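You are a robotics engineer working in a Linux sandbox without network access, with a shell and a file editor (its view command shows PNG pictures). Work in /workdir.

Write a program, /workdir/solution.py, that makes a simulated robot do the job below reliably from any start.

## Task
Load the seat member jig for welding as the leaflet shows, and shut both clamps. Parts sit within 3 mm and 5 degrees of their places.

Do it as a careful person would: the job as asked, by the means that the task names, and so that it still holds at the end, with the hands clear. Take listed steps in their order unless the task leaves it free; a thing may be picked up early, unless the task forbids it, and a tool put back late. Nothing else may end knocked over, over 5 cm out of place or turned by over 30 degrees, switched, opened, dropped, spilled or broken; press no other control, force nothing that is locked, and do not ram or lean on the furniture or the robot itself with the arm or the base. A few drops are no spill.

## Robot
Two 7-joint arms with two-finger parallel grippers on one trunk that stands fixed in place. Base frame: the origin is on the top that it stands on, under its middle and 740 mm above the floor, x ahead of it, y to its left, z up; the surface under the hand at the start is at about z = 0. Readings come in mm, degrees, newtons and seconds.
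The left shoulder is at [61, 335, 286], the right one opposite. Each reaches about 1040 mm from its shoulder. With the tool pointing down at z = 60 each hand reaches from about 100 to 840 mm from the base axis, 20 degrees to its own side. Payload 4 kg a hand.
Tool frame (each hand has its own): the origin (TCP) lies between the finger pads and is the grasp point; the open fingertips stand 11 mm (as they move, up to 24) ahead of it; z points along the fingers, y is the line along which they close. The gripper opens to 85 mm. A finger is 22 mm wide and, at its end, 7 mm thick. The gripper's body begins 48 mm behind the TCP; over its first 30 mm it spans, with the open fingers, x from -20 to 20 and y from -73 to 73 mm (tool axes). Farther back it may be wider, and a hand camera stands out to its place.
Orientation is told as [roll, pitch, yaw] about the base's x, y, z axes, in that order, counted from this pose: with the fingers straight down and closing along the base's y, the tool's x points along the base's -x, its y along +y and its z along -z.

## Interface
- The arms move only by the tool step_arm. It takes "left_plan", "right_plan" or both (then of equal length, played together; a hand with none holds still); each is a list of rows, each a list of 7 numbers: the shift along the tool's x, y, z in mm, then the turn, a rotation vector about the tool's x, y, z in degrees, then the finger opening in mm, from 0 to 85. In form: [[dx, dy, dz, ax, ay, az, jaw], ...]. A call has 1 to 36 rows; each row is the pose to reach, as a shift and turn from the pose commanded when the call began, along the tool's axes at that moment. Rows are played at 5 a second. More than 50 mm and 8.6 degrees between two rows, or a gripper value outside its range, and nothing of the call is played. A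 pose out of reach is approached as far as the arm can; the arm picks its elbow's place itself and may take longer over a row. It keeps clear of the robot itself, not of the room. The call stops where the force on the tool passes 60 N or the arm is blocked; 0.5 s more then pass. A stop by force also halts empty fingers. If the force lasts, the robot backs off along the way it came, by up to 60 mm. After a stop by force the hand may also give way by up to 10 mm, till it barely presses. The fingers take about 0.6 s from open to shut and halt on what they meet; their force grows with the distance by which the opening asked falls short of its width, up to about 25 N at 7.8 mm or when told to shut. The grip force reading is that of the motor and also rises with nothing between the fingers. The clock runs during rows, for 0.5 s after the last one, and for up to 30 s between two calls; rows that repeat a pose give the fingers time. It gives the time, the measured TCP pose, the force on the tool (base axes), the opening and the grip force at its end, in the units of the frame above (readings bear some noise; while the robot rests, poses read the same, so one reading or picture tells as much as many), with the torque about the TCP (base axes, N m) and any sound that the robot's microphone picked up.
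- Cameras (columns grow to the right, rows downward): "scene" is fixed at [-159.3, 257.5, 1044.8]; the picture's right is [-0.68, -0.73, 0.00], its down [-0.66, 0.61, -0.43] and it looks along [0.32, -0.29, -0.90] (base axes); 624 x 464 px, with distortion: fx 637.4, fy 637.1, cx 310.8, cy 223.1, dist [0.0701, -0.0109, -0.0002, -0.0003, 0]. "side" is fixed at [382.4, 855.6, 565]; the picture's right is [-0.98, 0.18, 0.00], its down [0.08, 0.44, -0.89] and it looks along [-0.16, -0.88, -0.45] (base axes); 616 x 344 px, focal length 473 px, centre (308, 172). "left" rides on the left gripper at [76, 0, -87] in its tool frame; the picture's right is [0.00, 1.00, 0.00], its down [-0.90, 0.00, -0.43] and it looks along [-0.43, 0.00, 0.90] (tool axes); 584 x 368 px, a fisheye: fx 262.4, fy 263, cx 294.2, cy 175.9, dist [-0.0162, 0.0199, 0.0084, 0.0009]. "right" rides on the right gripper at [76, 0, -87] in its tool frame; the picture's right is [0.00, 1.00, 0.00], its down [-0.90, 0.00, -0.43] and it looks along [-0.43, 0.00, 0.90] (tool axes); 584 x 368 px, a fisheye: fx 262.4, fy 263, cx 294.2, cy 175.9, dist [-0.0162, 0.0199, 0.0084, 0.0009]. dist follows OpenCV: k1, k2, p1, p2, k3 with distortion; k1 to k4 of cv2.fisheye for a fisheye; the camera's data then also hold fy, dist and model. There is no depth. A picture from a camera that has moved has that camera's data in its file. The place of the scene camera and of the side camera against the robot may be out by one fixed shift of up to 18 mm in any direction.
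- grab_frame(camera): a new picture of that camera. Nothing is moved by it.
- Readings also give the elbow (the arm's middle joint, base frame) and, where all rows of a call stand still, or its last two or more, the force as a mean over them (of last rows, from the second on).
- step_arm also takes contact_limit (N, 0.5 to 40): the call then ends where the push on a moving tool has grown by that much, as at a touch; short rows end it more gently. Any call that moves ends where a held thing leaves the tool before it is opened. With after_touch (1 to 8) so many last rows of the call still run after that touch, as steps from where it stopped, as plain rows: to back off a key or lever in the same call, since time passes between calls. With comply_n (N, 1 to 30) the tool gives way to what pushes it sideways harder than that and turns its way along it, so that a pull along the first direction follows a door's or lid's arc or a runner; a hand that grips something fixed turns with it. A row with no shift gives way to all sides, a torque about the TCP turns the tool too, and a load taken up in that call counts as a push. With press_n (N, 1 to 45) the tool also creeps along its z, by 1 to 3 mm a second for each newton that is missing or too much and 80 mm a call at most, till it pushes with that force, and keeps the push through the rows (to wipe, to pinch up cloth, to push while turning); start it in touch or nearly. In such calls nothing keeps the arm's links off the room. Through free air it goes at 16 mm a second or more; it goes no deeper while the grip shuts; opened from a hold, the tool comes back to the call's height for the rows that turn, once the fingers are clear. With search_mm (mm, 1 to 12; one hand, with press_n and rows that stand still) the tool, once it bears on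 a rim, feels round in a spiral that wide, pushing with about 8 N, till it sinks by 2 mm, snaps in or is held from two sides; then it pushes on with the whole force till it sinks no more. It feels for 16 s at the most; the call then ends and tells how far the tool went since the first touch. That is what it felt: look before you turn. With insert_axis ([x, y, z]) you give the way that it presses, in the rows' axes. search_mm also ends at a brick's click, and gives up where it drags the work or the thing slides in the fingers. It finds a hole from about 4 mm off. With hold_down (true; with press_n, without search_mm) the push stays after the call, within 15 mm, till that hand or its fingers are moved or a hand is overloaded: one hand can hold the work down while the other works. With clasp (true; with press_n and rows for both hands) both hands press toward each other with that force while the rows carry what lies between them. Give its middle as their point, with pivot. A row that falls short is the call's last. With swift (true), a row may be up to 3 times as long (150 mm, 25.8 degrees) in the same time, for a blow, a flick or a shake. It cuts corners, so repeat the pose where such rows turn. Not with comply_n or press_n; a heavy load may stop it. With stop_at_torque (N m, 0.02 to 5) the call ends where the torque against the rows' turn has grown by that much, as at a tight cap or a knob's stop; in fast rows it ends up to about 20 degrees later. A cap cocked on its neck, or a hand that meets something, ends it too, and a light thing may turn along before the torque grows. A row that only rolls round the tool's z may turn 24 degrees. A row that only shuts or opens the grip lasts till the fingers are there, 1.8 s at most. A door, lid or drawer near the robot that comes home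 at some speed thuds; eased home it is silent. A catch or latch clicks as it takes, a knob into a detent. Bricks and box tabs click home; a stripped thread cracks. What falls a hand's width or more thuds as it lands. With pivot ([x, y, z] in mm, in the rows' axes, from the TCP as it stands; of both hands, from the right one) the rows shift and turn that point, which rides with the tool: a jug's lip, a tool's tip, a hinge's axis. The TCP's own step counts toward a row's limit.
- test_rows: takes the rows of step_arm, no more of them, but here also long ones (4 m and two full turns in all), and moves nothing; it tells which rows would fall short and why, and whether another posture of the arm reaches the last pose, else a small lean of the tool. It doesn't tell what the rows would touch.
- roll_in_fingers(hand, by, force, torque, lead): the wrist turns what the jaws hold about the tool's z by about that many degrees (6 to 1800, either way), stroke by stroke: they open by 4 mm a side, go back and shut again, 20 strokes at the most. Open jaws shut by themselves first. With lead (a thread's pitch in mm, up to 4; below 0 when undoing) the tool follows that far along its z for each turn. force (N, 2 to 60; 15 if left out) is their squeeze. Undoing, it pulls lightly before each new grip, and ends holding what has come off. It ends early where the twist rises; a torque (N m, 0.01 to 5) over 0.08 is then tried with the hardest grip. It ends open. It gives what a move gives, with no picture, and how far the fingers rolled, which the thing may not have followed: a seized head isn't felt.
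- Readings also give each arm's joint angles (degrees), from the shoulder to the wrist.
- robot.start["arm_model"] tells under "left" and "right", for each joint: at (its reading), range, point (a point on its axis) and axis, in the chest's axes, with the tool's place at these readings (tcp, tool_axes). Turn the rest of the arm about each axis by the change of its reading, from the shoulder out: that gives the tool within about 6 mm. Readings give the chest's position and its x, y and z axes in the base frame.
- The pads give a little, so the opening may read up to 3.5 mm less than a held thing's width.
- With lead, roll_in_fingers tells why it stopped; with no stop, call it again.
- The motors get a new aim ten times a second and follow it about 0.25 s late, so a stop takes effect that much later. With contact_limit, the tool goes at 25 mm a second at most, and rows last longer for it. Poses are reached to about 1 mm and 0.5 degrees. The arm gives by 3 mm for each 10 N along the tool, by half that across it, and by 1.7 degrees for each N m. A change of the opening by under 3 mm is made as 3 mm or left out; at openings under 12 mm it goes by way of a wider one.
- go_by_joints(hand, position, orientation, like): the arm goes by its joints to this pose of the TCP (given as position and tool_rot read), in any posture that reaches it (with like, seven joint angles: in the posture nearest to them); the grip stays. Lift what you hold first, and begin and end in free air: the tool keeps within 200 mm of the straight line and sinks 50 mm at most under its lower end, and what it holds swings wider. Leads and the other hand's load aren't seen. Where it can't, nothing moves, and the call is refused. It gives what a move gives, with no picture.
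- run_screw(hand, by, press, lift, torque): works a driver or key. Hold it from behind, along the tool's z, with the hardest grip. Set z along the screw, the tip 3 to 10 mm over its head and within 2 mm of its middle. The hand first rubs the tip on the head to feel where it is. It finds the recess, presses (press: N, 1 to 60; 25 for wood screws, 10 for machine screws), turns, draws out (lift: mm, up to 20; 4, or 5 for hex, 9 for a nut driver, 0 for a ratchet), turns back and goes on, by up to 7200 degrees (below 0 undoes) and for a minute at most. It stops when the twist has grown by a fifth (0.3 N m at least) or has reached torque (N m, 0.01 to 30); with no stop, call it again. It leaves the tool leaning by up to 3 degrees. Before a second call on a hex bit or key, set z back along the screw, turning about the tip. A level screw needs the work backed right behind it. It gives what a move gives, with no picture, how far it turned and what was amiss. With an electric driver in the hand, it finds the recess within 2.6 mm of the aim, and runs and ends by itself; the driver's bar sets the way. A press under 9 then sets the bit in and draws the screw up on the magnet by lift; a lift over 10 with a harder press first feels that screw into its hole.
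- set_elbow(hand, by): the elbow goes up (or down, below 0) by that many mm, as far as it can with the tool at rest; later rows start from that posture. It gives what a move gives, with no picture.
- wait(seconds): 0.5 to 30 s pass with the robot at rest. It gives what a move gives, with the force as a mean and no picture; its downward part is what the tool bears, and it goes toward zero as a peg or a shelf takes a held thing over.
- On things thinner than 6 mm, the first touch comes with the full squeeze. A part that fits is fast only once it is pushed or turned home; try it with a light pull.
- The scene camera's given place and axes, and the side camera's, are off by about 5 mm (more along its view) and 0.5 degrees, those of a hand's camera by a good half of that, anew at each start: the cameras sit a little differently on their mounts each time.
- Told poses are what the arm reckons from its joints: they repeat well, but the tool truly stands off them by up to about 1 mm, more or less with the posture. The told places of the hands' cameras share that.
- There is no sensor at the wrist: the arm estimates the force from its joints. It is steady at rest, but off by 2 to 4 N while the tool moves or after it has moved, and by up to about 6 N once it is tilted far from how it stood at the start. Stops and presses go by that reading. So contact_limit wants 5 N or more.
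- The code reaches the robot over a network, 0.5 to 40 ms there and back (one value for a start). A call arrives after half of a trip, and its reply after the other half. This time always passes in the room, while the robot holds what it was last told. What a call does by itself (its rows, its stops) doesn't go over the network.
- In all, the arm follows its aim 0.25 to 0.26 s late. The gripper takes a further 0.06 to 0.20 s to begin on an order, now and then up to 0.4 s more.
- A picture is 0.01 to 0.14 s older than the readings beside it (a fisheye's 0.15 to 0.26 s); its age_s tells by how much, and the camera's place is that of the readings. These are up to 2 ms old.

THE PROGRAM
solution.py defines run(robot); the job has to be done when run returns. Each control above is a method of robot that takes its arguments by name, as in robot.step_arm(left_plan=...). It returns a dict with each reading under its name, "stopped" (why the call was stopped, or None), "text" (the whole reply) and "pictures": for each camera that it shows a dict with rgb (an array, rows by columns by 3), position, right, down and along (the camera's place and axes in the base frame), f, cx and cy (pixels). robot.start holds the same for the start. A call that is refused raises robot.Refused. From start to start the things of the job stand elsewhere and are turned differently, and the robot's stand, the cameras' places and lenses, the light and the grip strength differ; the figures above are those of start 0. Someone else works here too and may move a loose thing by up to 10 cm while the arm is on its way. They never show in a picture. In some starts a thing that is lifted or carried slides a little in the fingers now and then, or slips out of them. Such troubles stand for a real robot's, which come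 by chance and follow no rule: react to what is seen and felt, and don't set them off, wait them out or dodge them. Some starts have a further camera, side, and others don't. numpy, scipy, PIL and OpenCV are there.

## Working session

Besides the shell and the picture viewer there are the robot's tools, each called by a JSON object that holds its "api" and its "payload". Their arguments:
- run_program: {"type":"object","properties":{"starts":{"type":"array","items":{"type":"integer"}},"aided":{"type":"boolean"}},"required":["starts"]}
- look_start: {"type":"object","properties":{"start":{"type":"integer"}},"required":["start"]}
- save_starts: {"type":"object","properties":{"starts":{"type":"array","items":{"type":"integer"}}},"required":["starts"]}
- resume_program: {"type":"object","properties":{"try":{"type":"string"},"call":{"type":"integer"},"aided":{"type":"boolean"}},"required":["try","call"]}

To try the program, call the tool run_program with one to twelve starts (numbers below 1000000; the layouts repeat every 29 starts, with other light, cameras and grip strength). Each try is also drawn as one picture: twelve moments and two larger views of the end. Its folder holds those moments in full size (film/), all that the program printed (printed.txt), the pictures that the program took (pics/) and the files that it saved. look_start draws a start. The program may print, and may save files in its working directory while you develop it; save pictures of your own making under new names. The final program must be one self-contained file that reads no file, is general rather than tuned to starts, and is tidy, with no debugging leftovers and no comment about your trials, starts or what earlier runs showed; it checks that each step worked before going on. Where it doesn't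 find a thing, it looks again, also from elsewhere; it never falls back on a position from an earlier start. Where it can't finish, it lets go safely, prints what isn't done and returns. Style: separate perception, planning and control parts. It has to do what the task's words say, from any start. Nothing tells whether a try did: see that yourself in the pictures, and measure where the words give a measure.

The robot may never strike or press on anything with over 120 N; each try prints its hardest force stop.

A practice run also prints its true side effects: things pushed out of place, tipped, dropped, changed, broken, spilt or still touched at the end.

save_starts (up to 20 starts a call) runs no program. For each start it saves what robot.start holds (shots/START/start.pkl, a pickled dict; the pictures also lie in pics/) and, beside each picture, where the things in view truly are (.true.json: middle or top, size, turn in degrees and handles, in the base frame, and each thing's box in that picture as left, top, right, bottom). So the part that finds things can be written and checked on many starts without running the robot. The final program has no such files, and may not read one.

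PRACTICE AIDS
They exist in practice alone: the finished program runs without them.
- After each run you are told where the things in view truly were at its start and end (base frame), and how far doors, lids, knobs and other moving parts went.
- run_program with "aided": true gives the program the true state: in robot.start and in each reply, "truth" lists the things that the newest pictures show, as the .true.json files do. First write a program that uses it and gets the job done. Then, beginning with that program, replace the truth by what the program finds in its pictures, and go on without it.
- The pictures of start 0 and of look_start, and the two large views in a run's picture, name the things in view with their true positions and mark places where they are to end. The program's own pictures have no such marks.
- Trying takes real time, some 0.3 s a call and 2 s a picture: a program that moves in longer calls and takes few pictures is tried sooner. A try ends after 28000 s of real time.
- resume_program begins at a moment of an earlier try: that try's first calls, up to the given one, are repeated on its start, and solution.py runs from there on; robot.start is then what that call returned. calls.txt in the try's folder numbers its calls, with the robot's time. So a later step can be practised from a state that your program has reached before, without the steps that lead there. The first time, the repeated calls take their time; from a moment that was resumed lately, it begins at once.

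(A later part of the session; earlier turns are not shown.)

```bash
cd /workdir; cat dev/c1_routes.py dev/c2_grasps.py dev/c3_clamps.py
```

```text
# =============================================================================
# Planning: reach, clearance, routes, viewpoints and grasps
# =============================================================================
# A stance is a tool's position and orientation as six numbers. Its yaw isn't wrapped,
# so it also tells how far the wrist is wound. A path is an array of stances.

def tools_along(path):
    tools = np.tile(np.eye(4), (len(path), 1, 1))
    tools[:, :3, :3] = Rotation.from_euler("xyz", path[:, 3:], degrees=True).as_matrix()
    tools[:, :3, 3] = path[:, :3]
    return tools @ FINGERS_DOWN


def subdivide(path, mm, degrees):
    """The same path in steps of at most this length and angle."""
    pieces = [path[:1]]
    for a, b in zip(path, path[1:]):
        count = max(np.linalg.norm(b[:3] - a[:3]) / mm, np.linalg.norm(b[3:] - a[3:]) / degrees)
        pieces.append(np.linspace(a, b, int(np.ceil(count)) + 1)[1:])
    return np.vstack(pieces)


LINK_RADIUS = 52.0
HAND_BALLS = np.array([(0, -42, -50, 32), (0, 42, -50, 32), (82, 0, -100, 28), (50, 0, -160, 55), (0, 0, -250, 48)])


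class Reach:
    """An arm's proportions, and what it reaches with its elbow up."""

    def __init__(self, start, hand):
        model = start["arm_model"][hand]
        points = np.array(start["chest position"]) + np.array(model["point"]) @ np.array(start["chest axes"])
        self.shoulder = np.r_[points[0, :2], points[1, 2]]
        self.upper_arm = np.linalg.norm(points[3] - points[1])
        self.forearm = np.linalg.norm(points[5] - points[3])
        self.hand_length = np.linalg.norm(np.subtract(model["tcp"], model["point"][5]))
        self.roll_sense = np.sign(np.array(model["axis"][6]) @ np.array(model["tool_axes"][2]))
        self.outward = np.sign(self.shoulder[1])

    def stance(self, tool, wrist_angle=0.0):
        """The tool's stance with the wrist's last joint as near as can be to wrist_angle."""
        wrist = tool[:3, 3] - self.hand_length * tool[:3, 2]
        natural = heading(wrist - self.shoulder) + 180 - self.roll_sense * wrist_angle
        roll, pitch, yaw = tool_rpy(tool)
        return np.r_[tool[:3, 3], roll, pitch, natural + wrap(yaw - natural)]

    def posture(self, tools):
        """For each tool pose: the elbow, the wrist, how far it is wound, and the degrees to spare."""
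        along = tools[:, :3, 2]
        wrist = tools[:, :3, 3] - self.hand_length * along
        span = np.linalg.norm(wrist - self.shoulder, axis=1)
        toward = unit(wrist - self.shoulder)
        sideways = unit(np.cross(UP, toward))
        foot = (span ** 2 + self.upper_arm ** 2 - self.forearm ** 2) / (2 * span)
        rise = np.sqrt(np.maximum(self.upper_arm ** 2 - foot ** 2, 0))
        elbow = self.shoulder + foot[:, None] * toward + rise[:, None] * np.cross(toward, sideways)
        lower = unit(wrist - elbow)
        angle = lambda a, b: np.degrees(np.arccos(np.clip(np.sum(a * b, 1), -1, 1)))
        bend, flex = angle(unit(elbow - self.shoulder), lower), angle(lower, along)
        hinge = unit(np.cross(lower, along))
        hinge *= np.where(np.sum(hinge * sideways, 1) < 0, -1, 1)[:, None]
        ahead = -tools[:, :3, 0]
        wound = np.degrees(np.arctan2(np.sum(ahead * hinge, 1), -np.sum(ahead * np.cross(along, hinge), 1)))
        off_axis = np.linalg.norm((wrist - self.shoulder)[:, :2], axis=1)
        spare = np.min([143 - bend, bend - 15, 112 - flex, flex - 8, 163 - abs(wound), (off_axis - 180) / 4,
                        self._own_clearance(tools, elbow) / 2], 0)
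        return elbow, wrist, wound, np.where(span < self.upper_arm + self.forearm, spare, -90)

    def _own_clearance(self, tools, elbow):
        """How clear the hand stays of its own upper arm and of the column under its shoulder."""
        balls = np.einsum("nij,kj->kni", tools[:, :3], np.insert(HAND_BALLS[:, :3], 3, 1, 1)) - self.shoulder
        gaps = []
        for link in (elbow - self.shoulder, -self.shoulder[2] * UP):
            share = np.clip(np.sum(balls * link, -1) / np.sum(link * link, -1), 0, 1)
            gaps.append(np.linalg.norm(balls - share[..., None] * link, axis=2) - HAND_BALLS[:, 3:])
        return np.min(gaps, (0, 1)) - LINK_RADIUS

    def spare(self, *tools):
        return self.posture(np.array(tools))[3].min()

    def can_follow(self, path):
        """Whether the whole path is in reach, apart from a beginning that leads into it."""
        _, _, wound, spare = self.posture(tools_along(subdivide(path, 20, 6)))
        first = np.argmax(spare > 0)
        return bool(first < 6 and np.all(spare[first:] > 0) and np.all(abs(np.diff(wound[first:])) < 250))

    def lookout(self, azimuth, radius=450):
        """A pose high above the table, at this angle from straight ahead."""
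        return tool_pose(np.r_[self.shoulder[:2], 380] + radius * direction(azimuth), (0, 0, azimuth + 180))

    def parked(self):
        """Where the hand waits, off to its own side, while the other one works."""
        return self.lookout(70 * self.outward, 330)


@lru_cache(maxsize=None)
def gripper_points(opening):
    """Points on the gripper, and the clearance that each should keep."""
    points, margins = [], []
    for solid, margin in gripper_solids(opening):
        spacing = 4.0 if margin <= 1 else 2.2 * margin
        lower, upper = np.split(solid.corners, 2)
        middle = Solid(np.vstack([lower + (upper - lower) * k for k in (0.33, 0.67)]))
        points.append(np.vstack([solid.edge_points(spacing), middle.edge_points(2 * spacing)]))
        margins.append(np.full(len(points[-1]), margin))
    points, unique = np.unique(np.vstack(points).round(1), axis=0, return_index=True)
    return points, np.concatenate(margins)[unique]


@dataclass(frozen=True, eq=False)
class Load:
    """A held part: its kind, the faces by which it is held, its pose in the tool's frame and its width there."""
    kind: Kind
    grip: Grip
    held: np.ndarray
    width: float

    @property
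    def margin(self):
        """The room that it needs on its way, in case it tips in the fingers."""
        return 9 + 0.1 * self.kind.shape.radius


class Space:
    """The room and the things known by their shapes, for telling how clear a hand stays."""

    def __init__(self, room, things):
        self.room, self.things = room, things

    def adding(self, shape, frame):
        return Space(self.room, self.things + [(shape, frame)])

    def distance(self, points, within=25.0):
        result = self.room.distance(points) - 3
        for shape, frame in self.things:
            result = np.minimum(result, shape.distance(transform(inverse(frame), points), within))
        return result

    def hand_clearance(self, tools, opening):
        points, margins = gripper_points(round(opening))
        placed = np.vstack([transform(tool, points) for tool in tools])
        margins = np.tile(margins, len(tools))
        over_table = (placed[:, 2] - margins).min()
        return float((self.distance(placed) - margins).min() if over_table > 0 else over_table - 2)

    def forearm_clearance(self, reach, tools):
        elbow, wrist, _, _ = reach.posture(np.array(tools))
        return float(self.distance(np.linspace(wrist, elbow, 12).reshape(-1, 3), 80.0).min() - LINK_RADIUS)

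    def load_clearance(self, tools, load):
        points = transform(load.held, load.kind.shape.points[::3])
        placed = np.vstack([transform(tool, points) for tool in tools])
        return float(min(self.distance(placed).min(), placed[:, 2].min()))

    def in_sight(self, eye, point):
        """Whether nothing stands between an eye and a point."""
        ray = np.linspace(point + 25 * unit(eye - point), eye, 50)
        return self.distance(ray).min() > 0


TRAVEL_MARGIN = 10.0


def waypoints(reach, start, goal):
    """The stances that a route may pass: its ends, above its ends, and round the arm's shoulder."""
    levels = (100, 150, 210, 330)
    stances = [np.r_[end[:2], z, end[3:]] for end in (start, goal) for z in levels if z > end[2] + 10]
    for radius, azimuth, z in itertools.product((320, 450, 580), range(-100, 101, 25), levels):
        place = np.r_[reach.shoulder[:2], z] + radius * direction(azimuth)
        stances += [np.r_[place, turn] for turn in (start[3:], goal[3:], (0, 0, azimuth + 180))]
    stances = np.array(stances)
    return np.vstack([start, goal, stances[reach.posture(tools_along(stances))[3] > 6]])


def routes(reach, space, start, goal, opening, load=None):
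    """Clear ways from one stance to another, the shortest first; a load is carried low.

    Near its ends a way may be as tight as the ends themselves are.
    """
    def clearance(path):
        tools = tools_along(path)
        carried = np.inf if load is None else space.load_clearance(tools, load) - load.margin
        return min(space.hand_clearance(tools, opening) - TRAVEL_MARGIN, space.forearm_clearance(reach, tools), carried)

    stances = waypoints(reach, start, goal)
    at_ends = [min(0.0, clearance(end[None]) - 0.5) for end in (start, goal)]
    steps = stances[:, None] - stances
    lengths = np.linalg.norm(steps[..., :3], axis=2) + 1.5 * np.linalg.norm(steps[..., 3:], axis=2)
    costs = 60 + lengths * (1 if load is None else 1 + (stances[:, None, 2] + stances[:, 2]) / 300)

    @lru_cache(maxsize=None)
    def is_clear(*legs):
        path = subdivide(stances[list(legs)], 12, 5)
        needed = np.min([np.where(np.linalg.norm(path[:, :3] - end[:3], axis=1) < 70, least, 0.0)
                         for end, least in zip(stances, at_ends)], 0)
        return reach.can_follow(stances[list(legs)]) and all(
            clearance(path[needed == least]) >= least for least in np.unique(needed))

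    for _ in range(250):
        totals, before = csgraph.dijkstra(costs, indices=0, return_predecessors=True)
        if np.isinf(totals[1]):
            return
        way = [1]
        while way[0]:
            way.insert(0, before[way[0]])
        blocked = [k for k in way[1:-1] if not is_clear(k)]
        costs[blocked, :] = costs[:, blocked] = np.inf
        if not blocked:
            legs = list(zip(way, way[1:]))
            barred = next((leg for leg in legs if not is_clear(*leg)), None)
            if barred is None:
                yield stances[way]
            costs[barred or max(legs, key=lambda leg: lengths[leg])] = np.inf


def viewpoints(reach, space, point, distance, now, facing=None, avoid=()):
    """Tool poses from which the hand's camera sees a point from about this far, the handiest first.

    facing asks for a yaw or its opposite; avoid lists eyes that have had their look.
    """
    options = []
    for yaw, tilt, stretch in itertools.product(range(0, 360, 15), (0, -15, 15, -30, 30), (1.0, 1.25, 1.6)):
        tool = tool_pose((0, 0, 0), (0, tilt, yaw))
        tool[:3, 3] = point - tool[:3, :3] @ (45 - 0.15 * stretch * distance, 0, stretch * distance - 87)
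        eye = transform(tool, HAND_EYE)
        cost = abs(tilt) / 10 + 6 * (stretch - 1) + abs(reach.stance(tool)[5] - now[5]) / 120
        if facing is not None:
            cost += abs(wrap(2 * (yaw - facing))) / 20
        cost += sum(8 * np.exp(-(np.linalg.norm(eye - other) / 110) ** 2) for other in avoid)
        options.append((cost, tool, eye))
    spare = reach.posture(np.array([tool for _, tool, _ in options]))[3]
    for cost, tool, eye in sorted(itertools.compress(options, spare > 4), key=lambda option: option[0]):
        if space.hand_clearance([tool], JAW_OPEN) > 8 and (space.in_sight(eye, point) or tool[2, 3] > Room.CEILING):
            yield tool


def calibration_ring(reach, jig, now):
    """Three tool poses over the jig that face different ways, the nearest end first."""
    rings = []
    for along, across in itertools.product(range(-240, 241, 30), (0, -60, -120)):
        point = transform(jig, (along, across, 200))
        yaws = heading(point - reach.shoulder) + np.array([70, 180, 290])
        tools = [tool_pose(point + 20 * direction(yaw), (0, 0, yaw)) for yaw in yaws]
        rings.append((np.hypot(along, across) + 30 * max(0, 8 - reach.spare(*tools)), tools))
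    tools = min(rings, key=lambda ring: ring[0])[1]
    return min(tools, tools[::-1], key=lambda order: abs(reach.stance(order[0])[5] - now[5]))


TILT_LIMITS = (58.0, 67.0)
HOVER = 55.0
TIGHTEST = -0.9
SQUARE, ASKEW = (0,), tuple(range(-36, 46, 9))


def holds(kind, frame, goal):
    """Ways to hold a part on its way from one pose to another, as (cost, load)."""
    ups = np.array([frame[2, :3], goal[2, :3]])
    steepest = np.clip(np.degrees(np.arccos(np.clip(ups[0] @ ups[1], -1, 1))) / 2 + 7, *TILT_LIMITS)
    for grip in kind.grips:
        axis, low, high = np.eye(3)[grip.axis], np.array(grip.low, float), np.array(grip.high, float)
        if np.any(abs(ups @ axis) > (0.75, 0.35)):
            continue
        centre, size = (low + high) / 2, (high - low) * (1 - axis)
        face = np.array(list(itertools.product(*(np.arange(0.5 - side / 2, side / 2) if side else [0.0]
                                                 for side in size))))
        tip, shifts = fingertip_reach(grip.width), np.arange(-18.0, 18.1, 1.5)
        for turn, lift in itertools.product(range(0, 360, 6), (2.0, 4.5, 8.0, 15.0)):
            z = Rotation.from_rotvec(turn * axis, degrees=True).apply(np.roll(axis, 1))
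            x = np.cross(axis, z)
            tilts = np.degrees(np.arccos(np.clip(-ups @ z, -1, 1)))
            if tilts.max() > steepest:
                continue
            depths = np.min([(abs(up) @ size / 2 - lift + up @ x * shifts - abs(up @ x) * PAD_HALF_WIDTH) / -(up @ z)
                             for up in ups], 0)
            covered = (abs(face @ x - shifts[:, None]) < PAD_HALF_WIDTH) & (face @ z < depths[:, None])
            area = covered.sum(1) + 1e-3
            off_centre = np.linalg.norm(np.cross(covered @ face / area[:, None], ups[1]), axis=1)
            costs = 250 / area + off_centre / 2
            costs += grip.penalty + tilts.mean() / 9 + lift / 8
            for k, sense in itertools.product(np.unique(np.clip(costs.argmin() + [-4, 0, 4], 0, len(shifts) - 1)), (1, -1)):
                if area[k] >= 35:
                    tool = np.eye(4)
                    tool[:3] = np.column_stack([sense * x, sense * axis, z, centre + shifts[k] * x + (depths[k] - tip) * z])
                    yield costs[k] + 2 * (k != costs.argmin()), Load(kind, grip, inverse(tool), grip.width)


def between(first, second, count=6):
    """Tool poses on a straight line, all turned like the first."""
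    return [shifted(first, share * (second - first)[:3, 3]) for share in np.linspace(0, 1, count)]


@dataclass
class Transfer:
    """How a part gets from where it lies to a goal, which it enters from entry mm above."""
    load: Load
    skew: float
    gap: float
    hover: np.ndarray
    pick: np.ndarray
    goal: np.ndarray
    entry: float

    @property
    def lifted(self):
        return shifted(self.hover, 5 * UP)

    @property
    def place(self):
        return self.goal @ inverse(self.load.held)

    @property
    def above(self):
        return shifted(self.place, (self.entry + self.load.margin + 2) * UP)

    def resembles(self, other):
        return is_alike(self.pick, other.pick) and is_alike(self.place, other.place)


def is_alike(first, second):
    return sum(separation(first, second)) < 13


def release_opening(load):
    return max(load.width + 7, 13.0)


def withdrawn(tool, entry):
    """Where the hand goes once it has let go: straight up from the pins, and backward on the table."""
    return shifted(tool, (entry + 30) * UP if entry else -45 * tool[:3, 2])


def placing_clearance(space, load, goal, entry):
    """How clear the hand stays as it lowers a part to its goal, lets go and withdraws."""
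    place = goal @ inverse(load.held)
    coming, going = (between(place, end, 4) for end in (shifted(place, (entry + load.margin) * UP), withdrawn(place, entry)))
    return min(space.hand_clearance(coming, load.width),
               space.adding(load.kind.shape, goal).hand_clearance(going, release_opening(load)))


def strain(spare):
    """The cost of a posture that has so many degrees to spare."""
    return np.where(spare > 1, np.maximum(0, 14 - spare) / 3, np.inf)


def placings(reach, space, load, goals, entry):
    """The goals that a held part can be put at, as (cost, how far the wrist is wound there, goal)."""
    for goal in goals:
        place = goal @ inverse(load.held)
        _, _, wound, spare = reach.posture(np.array([place, shifted(place, (entry + load.margin + 2) * UP)]))
        if spare.min() > 1 and space.forearm_clearance(reach, [place]) > 0:
            clearance = placing_clearance(space, load, goal, entry)
            if clearance >= 0:
                yield strain(spare.min()) + max(0, 1.5 - clearance), wound[0], goal


def picking_ways(space, load, frame, pick, width):
    """Clear ways to come down on a part and lift it, as (cost, gap between the fingers, hover pose)."""
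    with_part = space.adding(load.kind.shape, frame)
    gaps = [min(width + slack, JAW_OPEN) for slack in (22, 12)]
    if max(with_part.hand_clearance([pick], gap) for gap in gaps) < TIGHTEST:
        return
    for way in [UP] if -pick[2, 2] > 0.999 else [-pick[:3, 2], UP]:
        hover = shifted(pick, HOVER * way)
        lifting = between(pick, shifted(hover, 5 * UP))
        if space.load_clearance(lifting[1:], load) > min(1, space.load_clearance([pick], load) - 0.5):
            shut = space.hand_clearance(lifting, width)
            for extra, gap in zip((0, 2), gaps):
                clearance = min(shut, with_part.hand_clearance(between(pick, hover), gap))
                if clearance >= TIGHTEST:
                    yield extra + max(0, 4 - clearance) + 6 * max(0, -clearance), gap, hover


def transfers(reach, space, part, goals, entry, wound_now, skews=SQUARE):
    """An arm's ways to take a part to one of the goals, as (cost, transfer), best first.

    skews lists by how much the fingers may stand askew to the part's faces.
    """
    middle, order, queue, places = pose(part.middle), itertools.count(), [], {}
    turned = np.array([middle @ pose(rpy=(0, 0, skew)) @ inverse(middle) @ part.frame for skew in skews])
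    for cost, load in holds(part.kind, part.frame, goals[0]):
        picks = turned @ inverse(load.held)
        _, _, wounds, spares = reach.posture(picks)
        for skew, pick, wound, extra in zip(skews, picks, wounds, strain(spares)):
            extra += min(abs(skew), 15) / 5 + abs(wound - wound_now) / 300
            heapq.heappush(queue, (cost + extra, next(order), (load, skew, pick, wound)))
    while queue and np.isfinite(queue[0][0]):
        cost, _, option = heapq.heappop(queue)
        if isinstance(option, Transfer):
            yield cost, option
            continue
        load, skew, pick, wound = option
        ways = picking_ways(space, load, part.frame, pick, load.width * abs(direction(skew)).sum())
        way = min((way for way in ways if reach.spare(way[2]) > 1), key=lambda way: way[0], default=None)
        if way is None or space.forearm_clearance(reach, [pick]) < 0:
            continue
        eye = transform(pick, HAND_EYE)
        cost += 1.5 * (not space.in_sight(eye, part.middle)) + 4 * max(0, 0.6 - unit(eye - part.middle)[2])
        if load not in places:
            places[load] = list(placings(reach, space, load, goals, entry))
        for extra, place_wound, goal in places[load]:
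            total = cost + way[0] + extra + abs(place_wound - wound) / 150
            heapq.heappush(queue, (total, next(order), Transfer(load, skew, *way[1:], pick, goal, entry)))


def free_spots(space, reaches, jig, kind, near):
    """Places before the jig with room to set a part down and take it anew, the handiest first."""
    spots = transform(jig, level_grid((-360, -260), (34, 9), 20.0, 4.0).reshape(-1, 3))
    room = np.min([space.distance(spots + z * UP, 200.0) for z in (0, 60)], 0) - kind.shape.radius
    tools = lambda reach: np.array([tool_pose(spot + 25 * UP, (0, 0, heading(reach.shoulder - spot))) for spot in spots])
    spare = np.max([reach.posture(tools(reach))[3] for reach in reaches], 0)
    costs = np.linalg.norm(spots - near, axis=1) / 50 + np.maximum(60 - room, 0) / 6 + np.maximum(20 - spare, 0) / 3
    chosen = []
    for k in np.argsort(costs):
        roomy = room[k] > -0.4 * kind.shape.radius and spots[k, 0] > 60
        if roomy and all(np.linalg.norm(spots[k] - other) > 70 for other in chosen):
            chosen.append(spots[k])
    return chosen


def parking_goals(kind, lie, spot):
    return [kind.resting(lie, *spot[:2], yaw) for yaw in range(0, 360, 30)]


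def better_lies(kind, frame):
    """The ways of resting that leave a part no further from upright than it is; the best first."""
    lean = lambda lie: -pose(rpy=lie)[2, 2]
    return [lie for lie in sorted(kind.lies + kind.tumbles, key=lean) if lean(lie) < 0.5 - frame[2, 2]]


HANDLE_GRIP, HANDLE_GAP = 72.0, 42.0


@dataclass
class Stroke:
    """How a hand swings a clamp's handle: it grips along the pivot's axis, and leans less or more on the way."""
    mount: np.ndarray
    start: float
    leans: tuple
    turn: int

    def tool(self, angle):
        lean = np.interp(angle, (0, self.start), self.leans[::-1])
        tool = self.mount @ pose(rpy=(0, lean, 0)) @ pose(rpy=(0, 0, self.turn)) @ FINGERS_DOWN
        tool[:3, 3] = transform(self.mount @ pose(rpy=(0, angle, 0)), HANDLE_GRIP * UP) - 11 * tool[:3, 2]
        return tool

    def backed_off(self, angle):
        tool = self.tool(angle)
        return shifted(tool, -HOVER * tool[:3, 2])

    def path(self, reach, first, last):
        angles = np.linspace(first, last, int(abs(first - last) / 4) + 2)
        path = np.array([reach.stance(self.tool(angle)) for angle in angles])
        path[:, 5] = np.unwrap(path[:, 5], period=360)
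        return path


def strokes(reach, space, mount, start):
    """An arm's ways to swing a handle from this angle till it is shut, as (cost, stroke), best first."""
    options, angles = [], np.linspace(start, 0, 7)
    for first, last, turn in itertools.product(range(-40, 41, 10), range(-40, 41, 10), (0, 180)):
        stroke = Stroke(mount, start, (first, last), turn)
        tools = [stroke.backed_off(start)] + [stroke.tool(angle) for angle in angles] + [stroke.backed_off(0)]
        _, _, wound, spare = reach.posture(np.array(tools))
        if spare.min() > 1 and abs(np.diff(wound)).max() < 90:
            cost = (abs(first - 30) + abs(last) + max(0, last - first)) / 10 + max(0, 14 - spare.min()) / 3
            options.append((cost + abs(wound).max() / 150, stroke, tools))
    for cost, stroke, tools in sorted(options, key=lambda option: option[0]):
        levers = [mount @ pose(rpy=(0, angle, 0)) for angle in (start, *angles, 0)]
        if space.forearm_clearance(reach, tools) > 0 and all(
                space.adding(LEVER, lever).hand_clearance([tool], HANDLE_GAP) > 0 for tool, lever in zip(tools, levers)):
            yield cost, stroke
```

```bash
cd /workdir; cat dev/d_control.py dev/b3_room.py dev/b4_scene.py dev/z_debug.py dev/z_inject.py
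```

```text
# =============================================================================
# Control: moving the arms and working the grippers
# =============================================================================

FELL_SHORT = "the arm fell short"


class Setback(Exception):
    """A step didn't work out; the job may try it again."""


class Body:
    """The robot: its latest readings, its cameras and its two arms."""

    def __init__(self, robot):
        self.robot, self.readings = robot, robot.start
        self.mounts = {}
        self.arms = {hand: Arm(self, hand) for hand in HANDS}

    def call(self, control, **arguments):
        """Use a control that moves or waits; returns why it was stopped, if it was."""
        try:
            self.readings = getattr(self.robot, control)(**arguments)
        except self.robot.Refused as refusal:
            raise Setback(f"{control} was refused: {refusal}") from refusal
        return self.readings["stopped"]

    def heard(self, sound):
        return any(sound in said for said in self.readings["text"].split("heard:")[1:])

    def view(self, camera, picture=None):
        if picture is None:
            picture = self.robot.grab_frame(camera=camera)["pictures"][camera]
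        if camera in HANDS:
            return View(camera, picture, self.mounts, self.arms[camera].tool, self.arms[camera].width)
        return View(camera, picture, self.mounts)


class Arm:
    """One arm with its gripper. aim is the pose that it was last told to take, and load what it holds."""

    MAX_ROWS = 36

    def __init__(self, body, hand):
        self.body, self.hand = body, hand
        self.reach = Reach(body.readings, hand)
        self.aim = self.tool
        self.opening = float(np.clip(self.width, 0, JAW_OPEN))
        self.load = None

    def _read(self, name):
        return np.array(self.body.readings[f"{self.hand}_{name}"], float)

    @property
    def tool(self):
        return tool_pose(self._read("position"), self._read("tool_rot"))

    @property
    def stance(self):
        return self.reach.stance(self.aim, self._read("joint angles")[6])

    @property
    def wound(self):
        return float(self.reach.posture(self.aim[None])[2][0])

    @property
    def width(self):
        return float(self._read("gripper_width"))

    @property
    def force(self):
        return self._read("ft_force")

    @property
    def is_holding(self):
        return self.load is not None and self.spans(self.load.grip.width, self.load.width)

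    def spans(self, least, most):
        """Whether the shut fingers stand as they should on a thing of such a width."""
        return max(least - 4, 1.0) < self.width < most + 3

    def _rows(self, tools):
        """Rows that lead through these poses, with turns that run on past half a circle."""
        rows, last = [], np.zeros(3)
        for tool in tools:
            row = twist_of(inverse(self.aim) @ tool)
            other_way = row[3:] - 360 * unit(row[3:])
            last = min((row[3:], other_way), key=lambda turn: np.linalg.norm(turn - last))
            rows.append([round(float(value), 3) for value in (*row[:3], *last, self.opening)])
        return {f"{self.hand}_plan": rows}

    def _play(self, tools, **options):
        stopped = self.body.call("step_arm", **self._rows(tools), **options)
        distance, angle = separation(tools[-1], self.tool)
        if stopped or distance > 5 or angle > 2.5:
            self.aim = self.tool
            return stopped or FELL_SHORT
        lag = twist_of(inverse(tools[-1]) @ self.tool)
        self.aim = tools[-1] @ twist(lag * (0.0 if options else 0.25))
        return None

    def would_reach(self, path):
        """Ask the robot whether it can follow this path."""
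        path = next(fine for fine in (subdivide(path, 40 * k, 12 * k)[1:] for k in (1, 1.5, 2, 3, 4, 8))
                    if len(fine) <= self.MAX_ROWS or len(path) > self.MAX_ROWS)
        if not len(path):
            return True
        path = path[np.unique(np.linspace(0, len(path) - 1, self.MAX_ROWS).round().astype(int))]
        try:
            return "every row is in reach" in self.body.robot.test_rows(**self._rows(tools_along(path)))["text"]
        except self.body.robot.Refused:
            return False

    def follow(self, path, pace=40.0, **options):
        """Go along a path at up to pace mm a row, easing in and out; returns why it stopped, if it did."""
        fine = subdivide(path, pace / 8, min(7.0, 1.5 + pace / 6) / 8)
        marks = [0]
        while marks[-1] < len(fine) - 1:
            left = len(fine) - 1 - marks[-1]
            marks.append(marks[-1] + min(8, 2 + marks[-1], 2 + left // 3, left))
        tools = list(tools_along(fine[marks[1:] or marks]))
        while tools:
            count = next((k for k, tool in enumerate(tools) if separation(self.aim, tool)[1] > 160), len(tools))
            count = min(count, self.MAX_ROWS)
            stopped = self._play(tools[:count], **options)
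            if stopped:
                return stopped
            tools = tools[count:]
        return None

    def line_to(self, tool, pace=40.0, **options):
        start = self.stance
        goal = np.r_[tool[:3, 3], start[3:] + wrap(tool_rpy(tool) - start[3:])]
        return self.follow(np.array([start, goal]), pace, **options)

    def travel(self, route):
        """Follow a route through free air; tells whether the arm reached its end."""
        for leg in zip(route, route[1:]):
            stopped = self.follow(np.array(leg), 40.0 if self.load is None else 25.0)
            if stopped == FELL_SHORT:
                return False
            if stopped:
                raise Setback(f"the {self.hand} hand was stopped on its way: {stopped}")
        return True

    def rub(self, about):
        """Press lightly on what the load has met, and shift and turn it a little in this frame."""
        pressing = shifted(self.aim, -1.5 * UP)
        steps = ((0, 0), (1.8, 0), (-1.8, 0), (-1.4, 1.1), (1.4, 1.1), (1.4, -1.1), (-1.4, -1.1), (0, 0))
        self._play([about @ pose((0, across, 0), (0, 0, turn)) @ inverse(about) @ pressing
                    for first, second in zip(steps, steps[1:]) for across, turn in np.linspace(first, second, 3)])

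    def set_jaws(self, opening):
        self.opening = float(np.clip(opening, 0, JAW_OPEN))
        self._play([self.aim] * 2)

    def settle(self):
        self.body.call("wait", seconds=0.5)

    def raise_elbow(self):
        """Bring the elbow back up where it has drifted to one side."""
        highest = self.reach.posture(self.tool[None])[0][0]
        elbow = self._read("elbow")
        if np.linalg.norm(highest - elbow) > 70:
            self.body.call("set_elbow", hand=self.hand, by=float(highest[2] - elbow[2] + 5))
            self.aim = self.tool


class Room:
    """How high things may stand over each cell of the table, carved out of the pictures.

    Where a camera sees bare table, the whole ray is free. What no ray has freed counts
    as taken, up to the height above which nothing on the table reaches.
    """
    STEP, CEILING = 5.0, 280.0
    CORNER, SIZE = np.array([-250.0, -850.0]), (260, 350)

    def __init__(self):
        self.cells = level_grid(self.CORNER, self.SIZE, self.STEP)
        self.heights = np.full(self.cells.shape[:2], self.CEILING)
        self._field = None

    def carve(self, view):
        free = cv2.erode(((view.bare > 0.85) * view.usable).astype(np.float32), np.ones((2, 2)))
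        for z in np.arange(0, min(self.CEILING, view.eye[2] - 40), 10.0):
            taken = self.heights > z
            seen = sample(free, view.project(self.cells[taken] + z * UP)) > 0.9
            self.heights[taken] = np.where(seen, z, self.heights[taken])
        self._field = None

    def hand_over(self, shape, frame, margin):
        """Free the cells under a thing that is known by its shape from now on."""
        outline = (transform(frame, shape.corners)[:, :2] - self.CORNER) / self.STEP
        covered = np.zeros(self.heights.shape, np.uint8)
        cv2.fillConvexPoly(covered, cv2.convexHull(np.round(outline).astype(np.int32)), 1)
        self.heights[ndimage.distance_transform_edt(covered == 0) * self.STEP <= margin] = 0
        self._field = None

    def distance(self, points):
        """From each point to the nearest thing that is known only by its height."""
        if self._field is None:
            heights = ndimage.grey_opening(self.heights, size=3)
            levels = np.arange(0, self.CEILING + 60, self.STEP)
            free = levels[:, None, None] >= heights
            self._field = (ndimage.distance_transform_edt(free) * self.STEP - self.STEP / 2).astype(np.float32)
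        index = np.c_[points[:, 2], points[:, 1] - self.CORNER[1], points[:, 0] - self.CORNER[0]] / self.STEP
        return ndimage.map_coordinates(self._field, index.T, order=1, mode="nearest")


TABLE_SPREAD = 500.0


class Scene:
    """What is known of the work place: the jig, its clamps, the parts and the room."""

    def __init__(self):
        self.room = Room()
        self.jig = None
        self.clamps = dict.fromkeys(CLAMP_SIDES, CLAMP_OPEN)
        self.loose, self.seated = [], {}
        self.jig_views = []

    def mount(self, clamp):
        return self.jig @ clamp_mount(CLAMP_SIDES[clamp])

    def lever(self, clamp):
        return self.mount(clamp) @ pose(rpy=(0, self.clamps[clamp], 0))

    def on_jig(self, without=None):
        """The levers and the seated parts, as pairs of shape and pose."""
        return ([(LEVER, self.lever(clamp)) for clamp in self.clamps if clamp != without]
                + [(seat.kind.shape, frame) for seat, frame in self.seated.items() if seat is not without])

    def known(self, without=None):
        """All things that are known by their shapes, apart from one sighting, seat or clamp."""
        things = [(TRUNK, np.eye(4))]
        if self.jig is not None:
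            things += [(JIG, self.jig)] + self.on_jig(without)
        return things + [(part.kind.shape, part.frame) for part in self.loose if part is not without]

    def space(self, without=None):
        return Space(self.room, self.known(without))

    def find_jig(self, view):
        """Measure the jig in a hand's view from above; tells whether it was found."""
        self.jig = spot_jig([view])
        if self.jig is None:
            return False
        self.jig_views = []
        self.refine_jig([view], (8, 6, 4, 3, 2, 2))
        if edge_support([view], JIG, self.jig, self.on_jig()) < 0.55:
            self.jig = None
            view.mounts.clear()
            return False
        for shape, frame in [(JIG, self.jig), (Shape(TRUNK_FOOT), np.eye(4))] + self.on_jig():
            self.room.hand_over(shape, frame, 15)
        return True

    def refine_jig(self, views, reaches=(5, 4, 3, 2, 2)):
        """Fit the jig, and the cameras' mounts with it, to these views and to the earlier ones."""
        self.jig_views += views
        cameras = tuple({view.camera: None for view in self.jig_views})
        self.jig = fit_shape(self.jig_views, JIG, self.jig, reaches, hiders=self.on_jig(), calibrate=cameras)

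    def add_loose(self, parts):
        for part in parts:
            self.loose.append(part)
            self.room.hand_over(part.kind.shape, part.frame, 15)

    def neighbours(self, parts):
        """The other loose parts that lie close enough to these to be in a hand's way."""
        gap = lambda first, second: first.kind.shape.distance(transform(inverse(first.frame), second.middle[None]), 200.0)
        return [other for other in self.loose if other not in parts and any(gap(other, part) < 80 for part in parts)]

    def open_seats(self, kind):
        return [seat for seat in SEATS if seat.kind is kind and seat not in self.seated]

    def lacking(self, kind):
        """How many parts of a kind are neither seated nor seen lying about."""
        return len(self.open_seats(kind)) - sum(part.kind is kind for part in self.loose)

    def note_seat(self, seat, views):
        """Tells whether one of these views shows a part in this seat, and keeps its pose in mind."""
        goal, known = self.jig @ seat.place, self.known(seat)
        near = [view for view in views if np.linalg.norm(view.eye - goal[:3, 3]) < 350]
        fits = [fit_seated([view], seat.kind, goal, known) for view in near]
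        support, frame = max(fits, key=lambda fit: fit[0], default=(0.0, goal))
        is_seated = support > 0.57 and separation(goal, frame)[0] < 3 and (seat.kind is NUT or is_placed(frame, goal))
        if is_seated:
            self.seated[seat] = frame
        return is_seated

    @property
    def table_middle(self):
        return transform(self.jig, (-40, -80, 0))

    def find_laid_out(self, views):
        """Find the parts that lie upright round the jig."""
        for kind in KINDS:
            self.add_loose(find_parts(views, kind, [UPRIGHT], self.table_middle, TABLE_SPREAD, self.known(),
                                      self.lacking(kind)))

    def on_table(self, views, kind, centre, spread):
        """Forget the parts that are gone, and tell where others of this kind seem to lie on the table."""
        self.loose = [part for part in self.loose if not is_gone(views, part)]
        return find_parts(views, kind, kind.lies, centre, spread, self.known(), self.lacking(kind) + 1)

    def confirm_find(self, find, earlier, closer):
        """Keep a part in mind if views that had no share in finding it bear it out."""
        if closer:
            kind, known = find.kind, self.known()
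            fits = find_fallen(earlier + closer, kind, find.middle, 12, known)
            fits.append(fit_fallen(earlier + closer, kind, find.frame, known))
            best = max(fits, key=lambda fit: fit.score)
            if best.score > 0.45 and edge_support(closer, kind.shape, best.frame, known) > SURE:
                self.add_loose([best])


# ---------------- development logging (not part of the final program)
import pickle, sys, time, traceback
np.set_printoptions(precision=1, suppress=True, linewidth=200)
_TXT=[];_print=print
def print(*a,file=None):
    _TXT.append(' '.join(map(str,a)).replace('load/<genexpr>/move/','').replace('<genexpr>/','').replace('; the commanded pose is now the measured one','').replace("['contact_limit']",'CL'))
    if not _TXT[-1].startswith(' '): _print(_TXT[-1][:130])
_LOG=[];_run=run;_J={}
def _stack():
    f=sys._getframe(2);n=[]
    while f:
        if f.f_code.co_name not in('call','_play','follow','wrapped','run','<module>','<listcomp>','view','_view','look','<lambda>') and 'self' in f.f_locals and type(f.f_locals['self']).__name__ in('Job','Arm'): n.append(f.f_code.co_name)
        f=f.f_back
    return '/'.join(n[::-1])
_oview=Body.view
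def _view(self,camera,picture=None):
    tr=None
    if picture is None:
        r=self.robot.grab_frame(camera=camera);picture=r['pictures'][camera];tr=r.get('truth');tr=tr['things'] if isinstance(tr,dict) else tr
    v=_oview(self,camera,picture);v.n=len(_LOG)
    pic=dict(picture);pic['rgb']=cv2.imencode('.png',picture['rgb'])[1]
    sc=_J['job'].scene if 'job' in _J else None
    room=None
    if sc and not np.array_equal(sc.room.heights,_J.get('room')) and sc.loose: _J['room']=sc.room.heights.copy();room=_J['room'].astype(np.int16)
    _LOG.append(dict(cam=camera,room=room,load=self.arms[camera].load and self.arms[camera].load.held if camera in HANDS else None,tag=_stack(),pic=pic,tool=v.tool,width=self.arms[camera].width if camera in HANDS else None,truth=tr,mounts={k:m.copy() for k,m in self.mounts.items()},jig=sc and sc.jig,t=self.readings['t'],seated=sc and {s.name:f for s,f in sc.seated.items()},clamps=sc and dict(sc.clamps),loose=sc and [(p.kind.name,p.frame) for p in sc.loose]))
    return v
Body.view=_view
_ocall=Body.call
def _call(self,control,**a):
    s=_ocall(self,control,**a);r=self.readings
    h='left' if 'left_plan' in a else 'right' if 'right_plan' in a else a.get('hand')
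    st=_stack();extra=[l for l in str(r.get('text','')).split('\n') if 'sound' in l.lower() or 'click' in l or 'thud' in l]
    if s or extra or (h and ('rub' in st or len(a)>1) and control=='step_arm' and not st.endswith('take/line_to')):
        print(f"  t={r['t']:.0f} {st} {h} {[k for k in a if not k.endswith('plan')]}",*([np.array(r[h+'_position']),np.array(r[h+'_tool_rot']),'F',np.array(r[h+'_ft_force']),'w',r[h+'_gripper_width']] if h else []),(s or '')[:110],*[e[:150] for e in extra])
    return s
Body.call=_call
_ofif=fit_in_fingers;_SUP=[0]
def fit_in_fingers(*a):
    r=_ofif(*a);_SUP[0]=round(r[1],2);return r
_ofit=fit_held
def fit_held(view,kind,held,*a,**k):
    r=_ofit(view,kind,held,*a,**k);_LOG[view.n].update(kind=kind.name,held0=held.copy(),held1=r.copy())
    print(f'  #{view.n} held {kind.name} change',twist_of(r@inverse(held)),'support',_SUP[0],_err(view,kind,view.tool@r));return r
_ocon=confirm_part
def confirm_part(view,part,known):
    r=_ocon(view,part,known);f=fit_shape([view],part.kind.shape,part.frame,(8,5,3,2),hiders=known)
    print(f'  #{view.n} confirm {part.kind.name}',twist_of(inverse(part.frame)@f),round(edge_support([view],part.kind.shape,f,known),2));_LOG[view.n].update(kind=part.kind.name,seen=f)
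    return r
_ogr=fit_gripped
def fit_gripped(view,kind,frame,known,*a):
    r=_ogr(view,kind,frame,known,*a);_LOG[view.n].update(kind=kind.name,seen=frame if r is None else r,expected=frame)
    print(f'  #{view.n} gripped {kind.name}',*(['NONE',_err(view,kind,frame)] if r is None else [twist_of(inverse(frame)@r),_err(view,kind,r)]),'support',_SUP[0]);return r
_ose=fit_seated
def fit_seated(views,kind,goal,known):
    r=_ose(views,kind,goal,known);_LOG[views[-1].n].update(seen=goal,kind=kind.name)
    print(f'  #{views[-1].n} seated {kind.name}',np.round(r[0],2),twist_of(inverse(goal)@r[1]),_err(views[-1],kind,goal));return r
_olv=lever_angle
def lever_angle(views,mount,known):
    r=_olv(views,mount,known);print(f'  #{views[-1].n} lever',np.round(r,2),[(t['name'][:3],t['now']) for t in _LOG[-1]['truth'] or [] if 'now' in t]);return r
def _err(view,kind,frame):
    m=transform(frame,kind.shape.middle);T=[t for t in _LOG[view.n]['truth'] or [] if kind.name in t['name']]
    if not T: return ''
    t=min(T,key=lambda t:np.linalg.norm(m-t['centre']));return f"true-est {np.array(t['centre'])-m} tilt {t.get('tilt')}"
def _desc(sc,p): return (p.kind.name[:5],round(np.degrees(np.arccos(np.clip(p.frame[2,2],-1,1)))),transform(inverse(sc.jig),p.middle).round().tolist(),round(float(p.score),2))
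def _tru(sc,views,kind): return {(tuple(transform(inverse(sc.jig),t['centre']).round().tolist()),t.get('tilt')) for v in views for t in _LOG[v.n]['truth'] or [] if kind.name in t['name']}
_ofl=Scene.find_laid_out
def _fl(self,views):
    _ofl(self,views);print(f'  #{views[-1].n} loose:',[_desc(self,p) for p in self.loose])
    for kind in (CHANNEL,NUT,ANGLE,BRIDGE):
        if self.lacking(kind)>0: print('LACKING',kind.name,_tru(self,views,kind))
Scene.find_laid_out=_fl
_osi=Job.sightings
def _si(self,kind):
    for views,finds in _osi(self,kind):
        print(f'  #{[v.n for v in views]} finds',[_desc(self.scene,p) for p in finds],'true',_tru(self.scene,views,kind));yield views,finds
Job.sightings=_si
_ocf=Scene.confirm_find
def _cf(self,find,earlier,closer):
    n=len(self.loose);_ocf(self,find,earlier,closer);print(f'  #{[v.n for v in closer]} confirm_find',_desc(self,self.loose[-1]) if len(self.loose)>n else 'REJECTED')
Scene.confirm_find=_cf
_oap=Job.approach
def _ap(self,part,goals,entry,skews):
    t=time.process_time();r=_oap(self,part,goals,entry,skews)
    print('  approach',part.kind.name,'entry',round(entry),'goal tilt',round(np.degrees(np.arccos(np.clip(goals[0][2,2],-1,1)))),*((self.arm.hand,'axis',r.load.grip.axis,'skew',r.skew,'gap',r.gap,tool_rpy(r.pick).round(),tool_rpy(r.place).round()) if r else ('NONE',)),f'{time.process_time()-t:.0f}s');return r
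Job.approach=_ap
_owr=Arm.would_reach
def _wr(self,path):
    rb=self.body.robot
    class Spy:
        Refused=rb.Refused
        def test_rows(s,**a):
            try: r=rb.test_rows(**a)
            except rb.Refused as e: _J['why']=str(e);raise
            _J['why']=r['text'];_J['rows']=len(next(iter(a.values())));return r
    self.body.robot=Spy();r=_owr(self,path);self.body.robot=rb
    if not r: print('  unreachable',_stack()[-24:],self.hand,path[-1].round(),_J.get('rows'),_J['why'].split('(')[-1][:100],self._read('joint angles').round())
    return r
Arm.would_reach=_wr
_opl=Arm._play
def _pl(self,tools,**o):
    r=_opl(self,tools,**o)
    if r==FELL_SHORT: print('  SHORT',_stack(),self.hand,tools[-1][:3,3],tool_rpy(tools[-1]),np.round(separation(tools[-1],self.tool),1),self._read('joint angles'),[l for l in self.body.readings['text'].split('\n') if not l.startswith(('left_','right_','t:','chest'))])
    return r
Arm._play=_pl
_oinit=Job.__init__
def _init(self,robot): _oinit(self,robot);_J['job']=self
Job.__init__=_init
def run(robot):
    t=time.process_time()
    try: _run(robot)
    except Exception: print(' '+traceback.format_exc());print(traceback.format_exc().strip().split('\n')[-1])
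    finally: pickle.dump(_LOG,open('log.pkl','wb'));print('cpu',round(time.process_time()-t));open('debug.txt','w').write('\n'.join(_TXT)+'\n')


# ---- practice only: let go of a part near the jig, to exercise the recovery
_odl=Job.deliver;_INJ={}
def _dl(self,goal,entry):
    arm=self.arm;kind=arm.load.kind
    if 'rng' not in _INJ:
        st=self.body.robot.start;_INJ['rng']=rng=np.random.default_rng(int(abs(st['left_position'][0]*1000+st['right_position'][1]*77)))
        _INJ['which']=set(rng.choice(5,2,replace=False,p=[.1,.25,.15,.25,.25]).tolist())
    rng=_INJ['rng'];k=len(self.scene.seated)
    if entry and k in _INJ['which']:
        _INJ['which'].discard(k)
        above=shifted(goal,(entry+arm.load.margin+2)*UP)@inverse(arm.load.held)
        route=next(routes(arm.reach,self.scene.space(),arm.stance,arm.reach.stance(above),arm.load.width,arm.load),None)
        if route is not None:
            fine=subdivide(route,4,2);d=np.linalg.norm(fine[:,:2]-fine[-1,:2],axis=1);want=rng.uniform(8,85)
            n=max(1,int(np.argmax(d<want)))
            if not arm.follow(fine[:n+1:4] if n>8 else fine[:n+1],25):
                arm.set_jaws(arm.load.width+22);arm.line_to(shifted(arm.aim,30*UP),20);arm.set_jaws(0)
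                raise Setback(f'INJECTED drop of {kind.name} at {transform(inverse(self.scene.jig),arm.aim[:3,3]).round()}')
    return _odl(self,goal,entry)
Job.deliver=_dl
```

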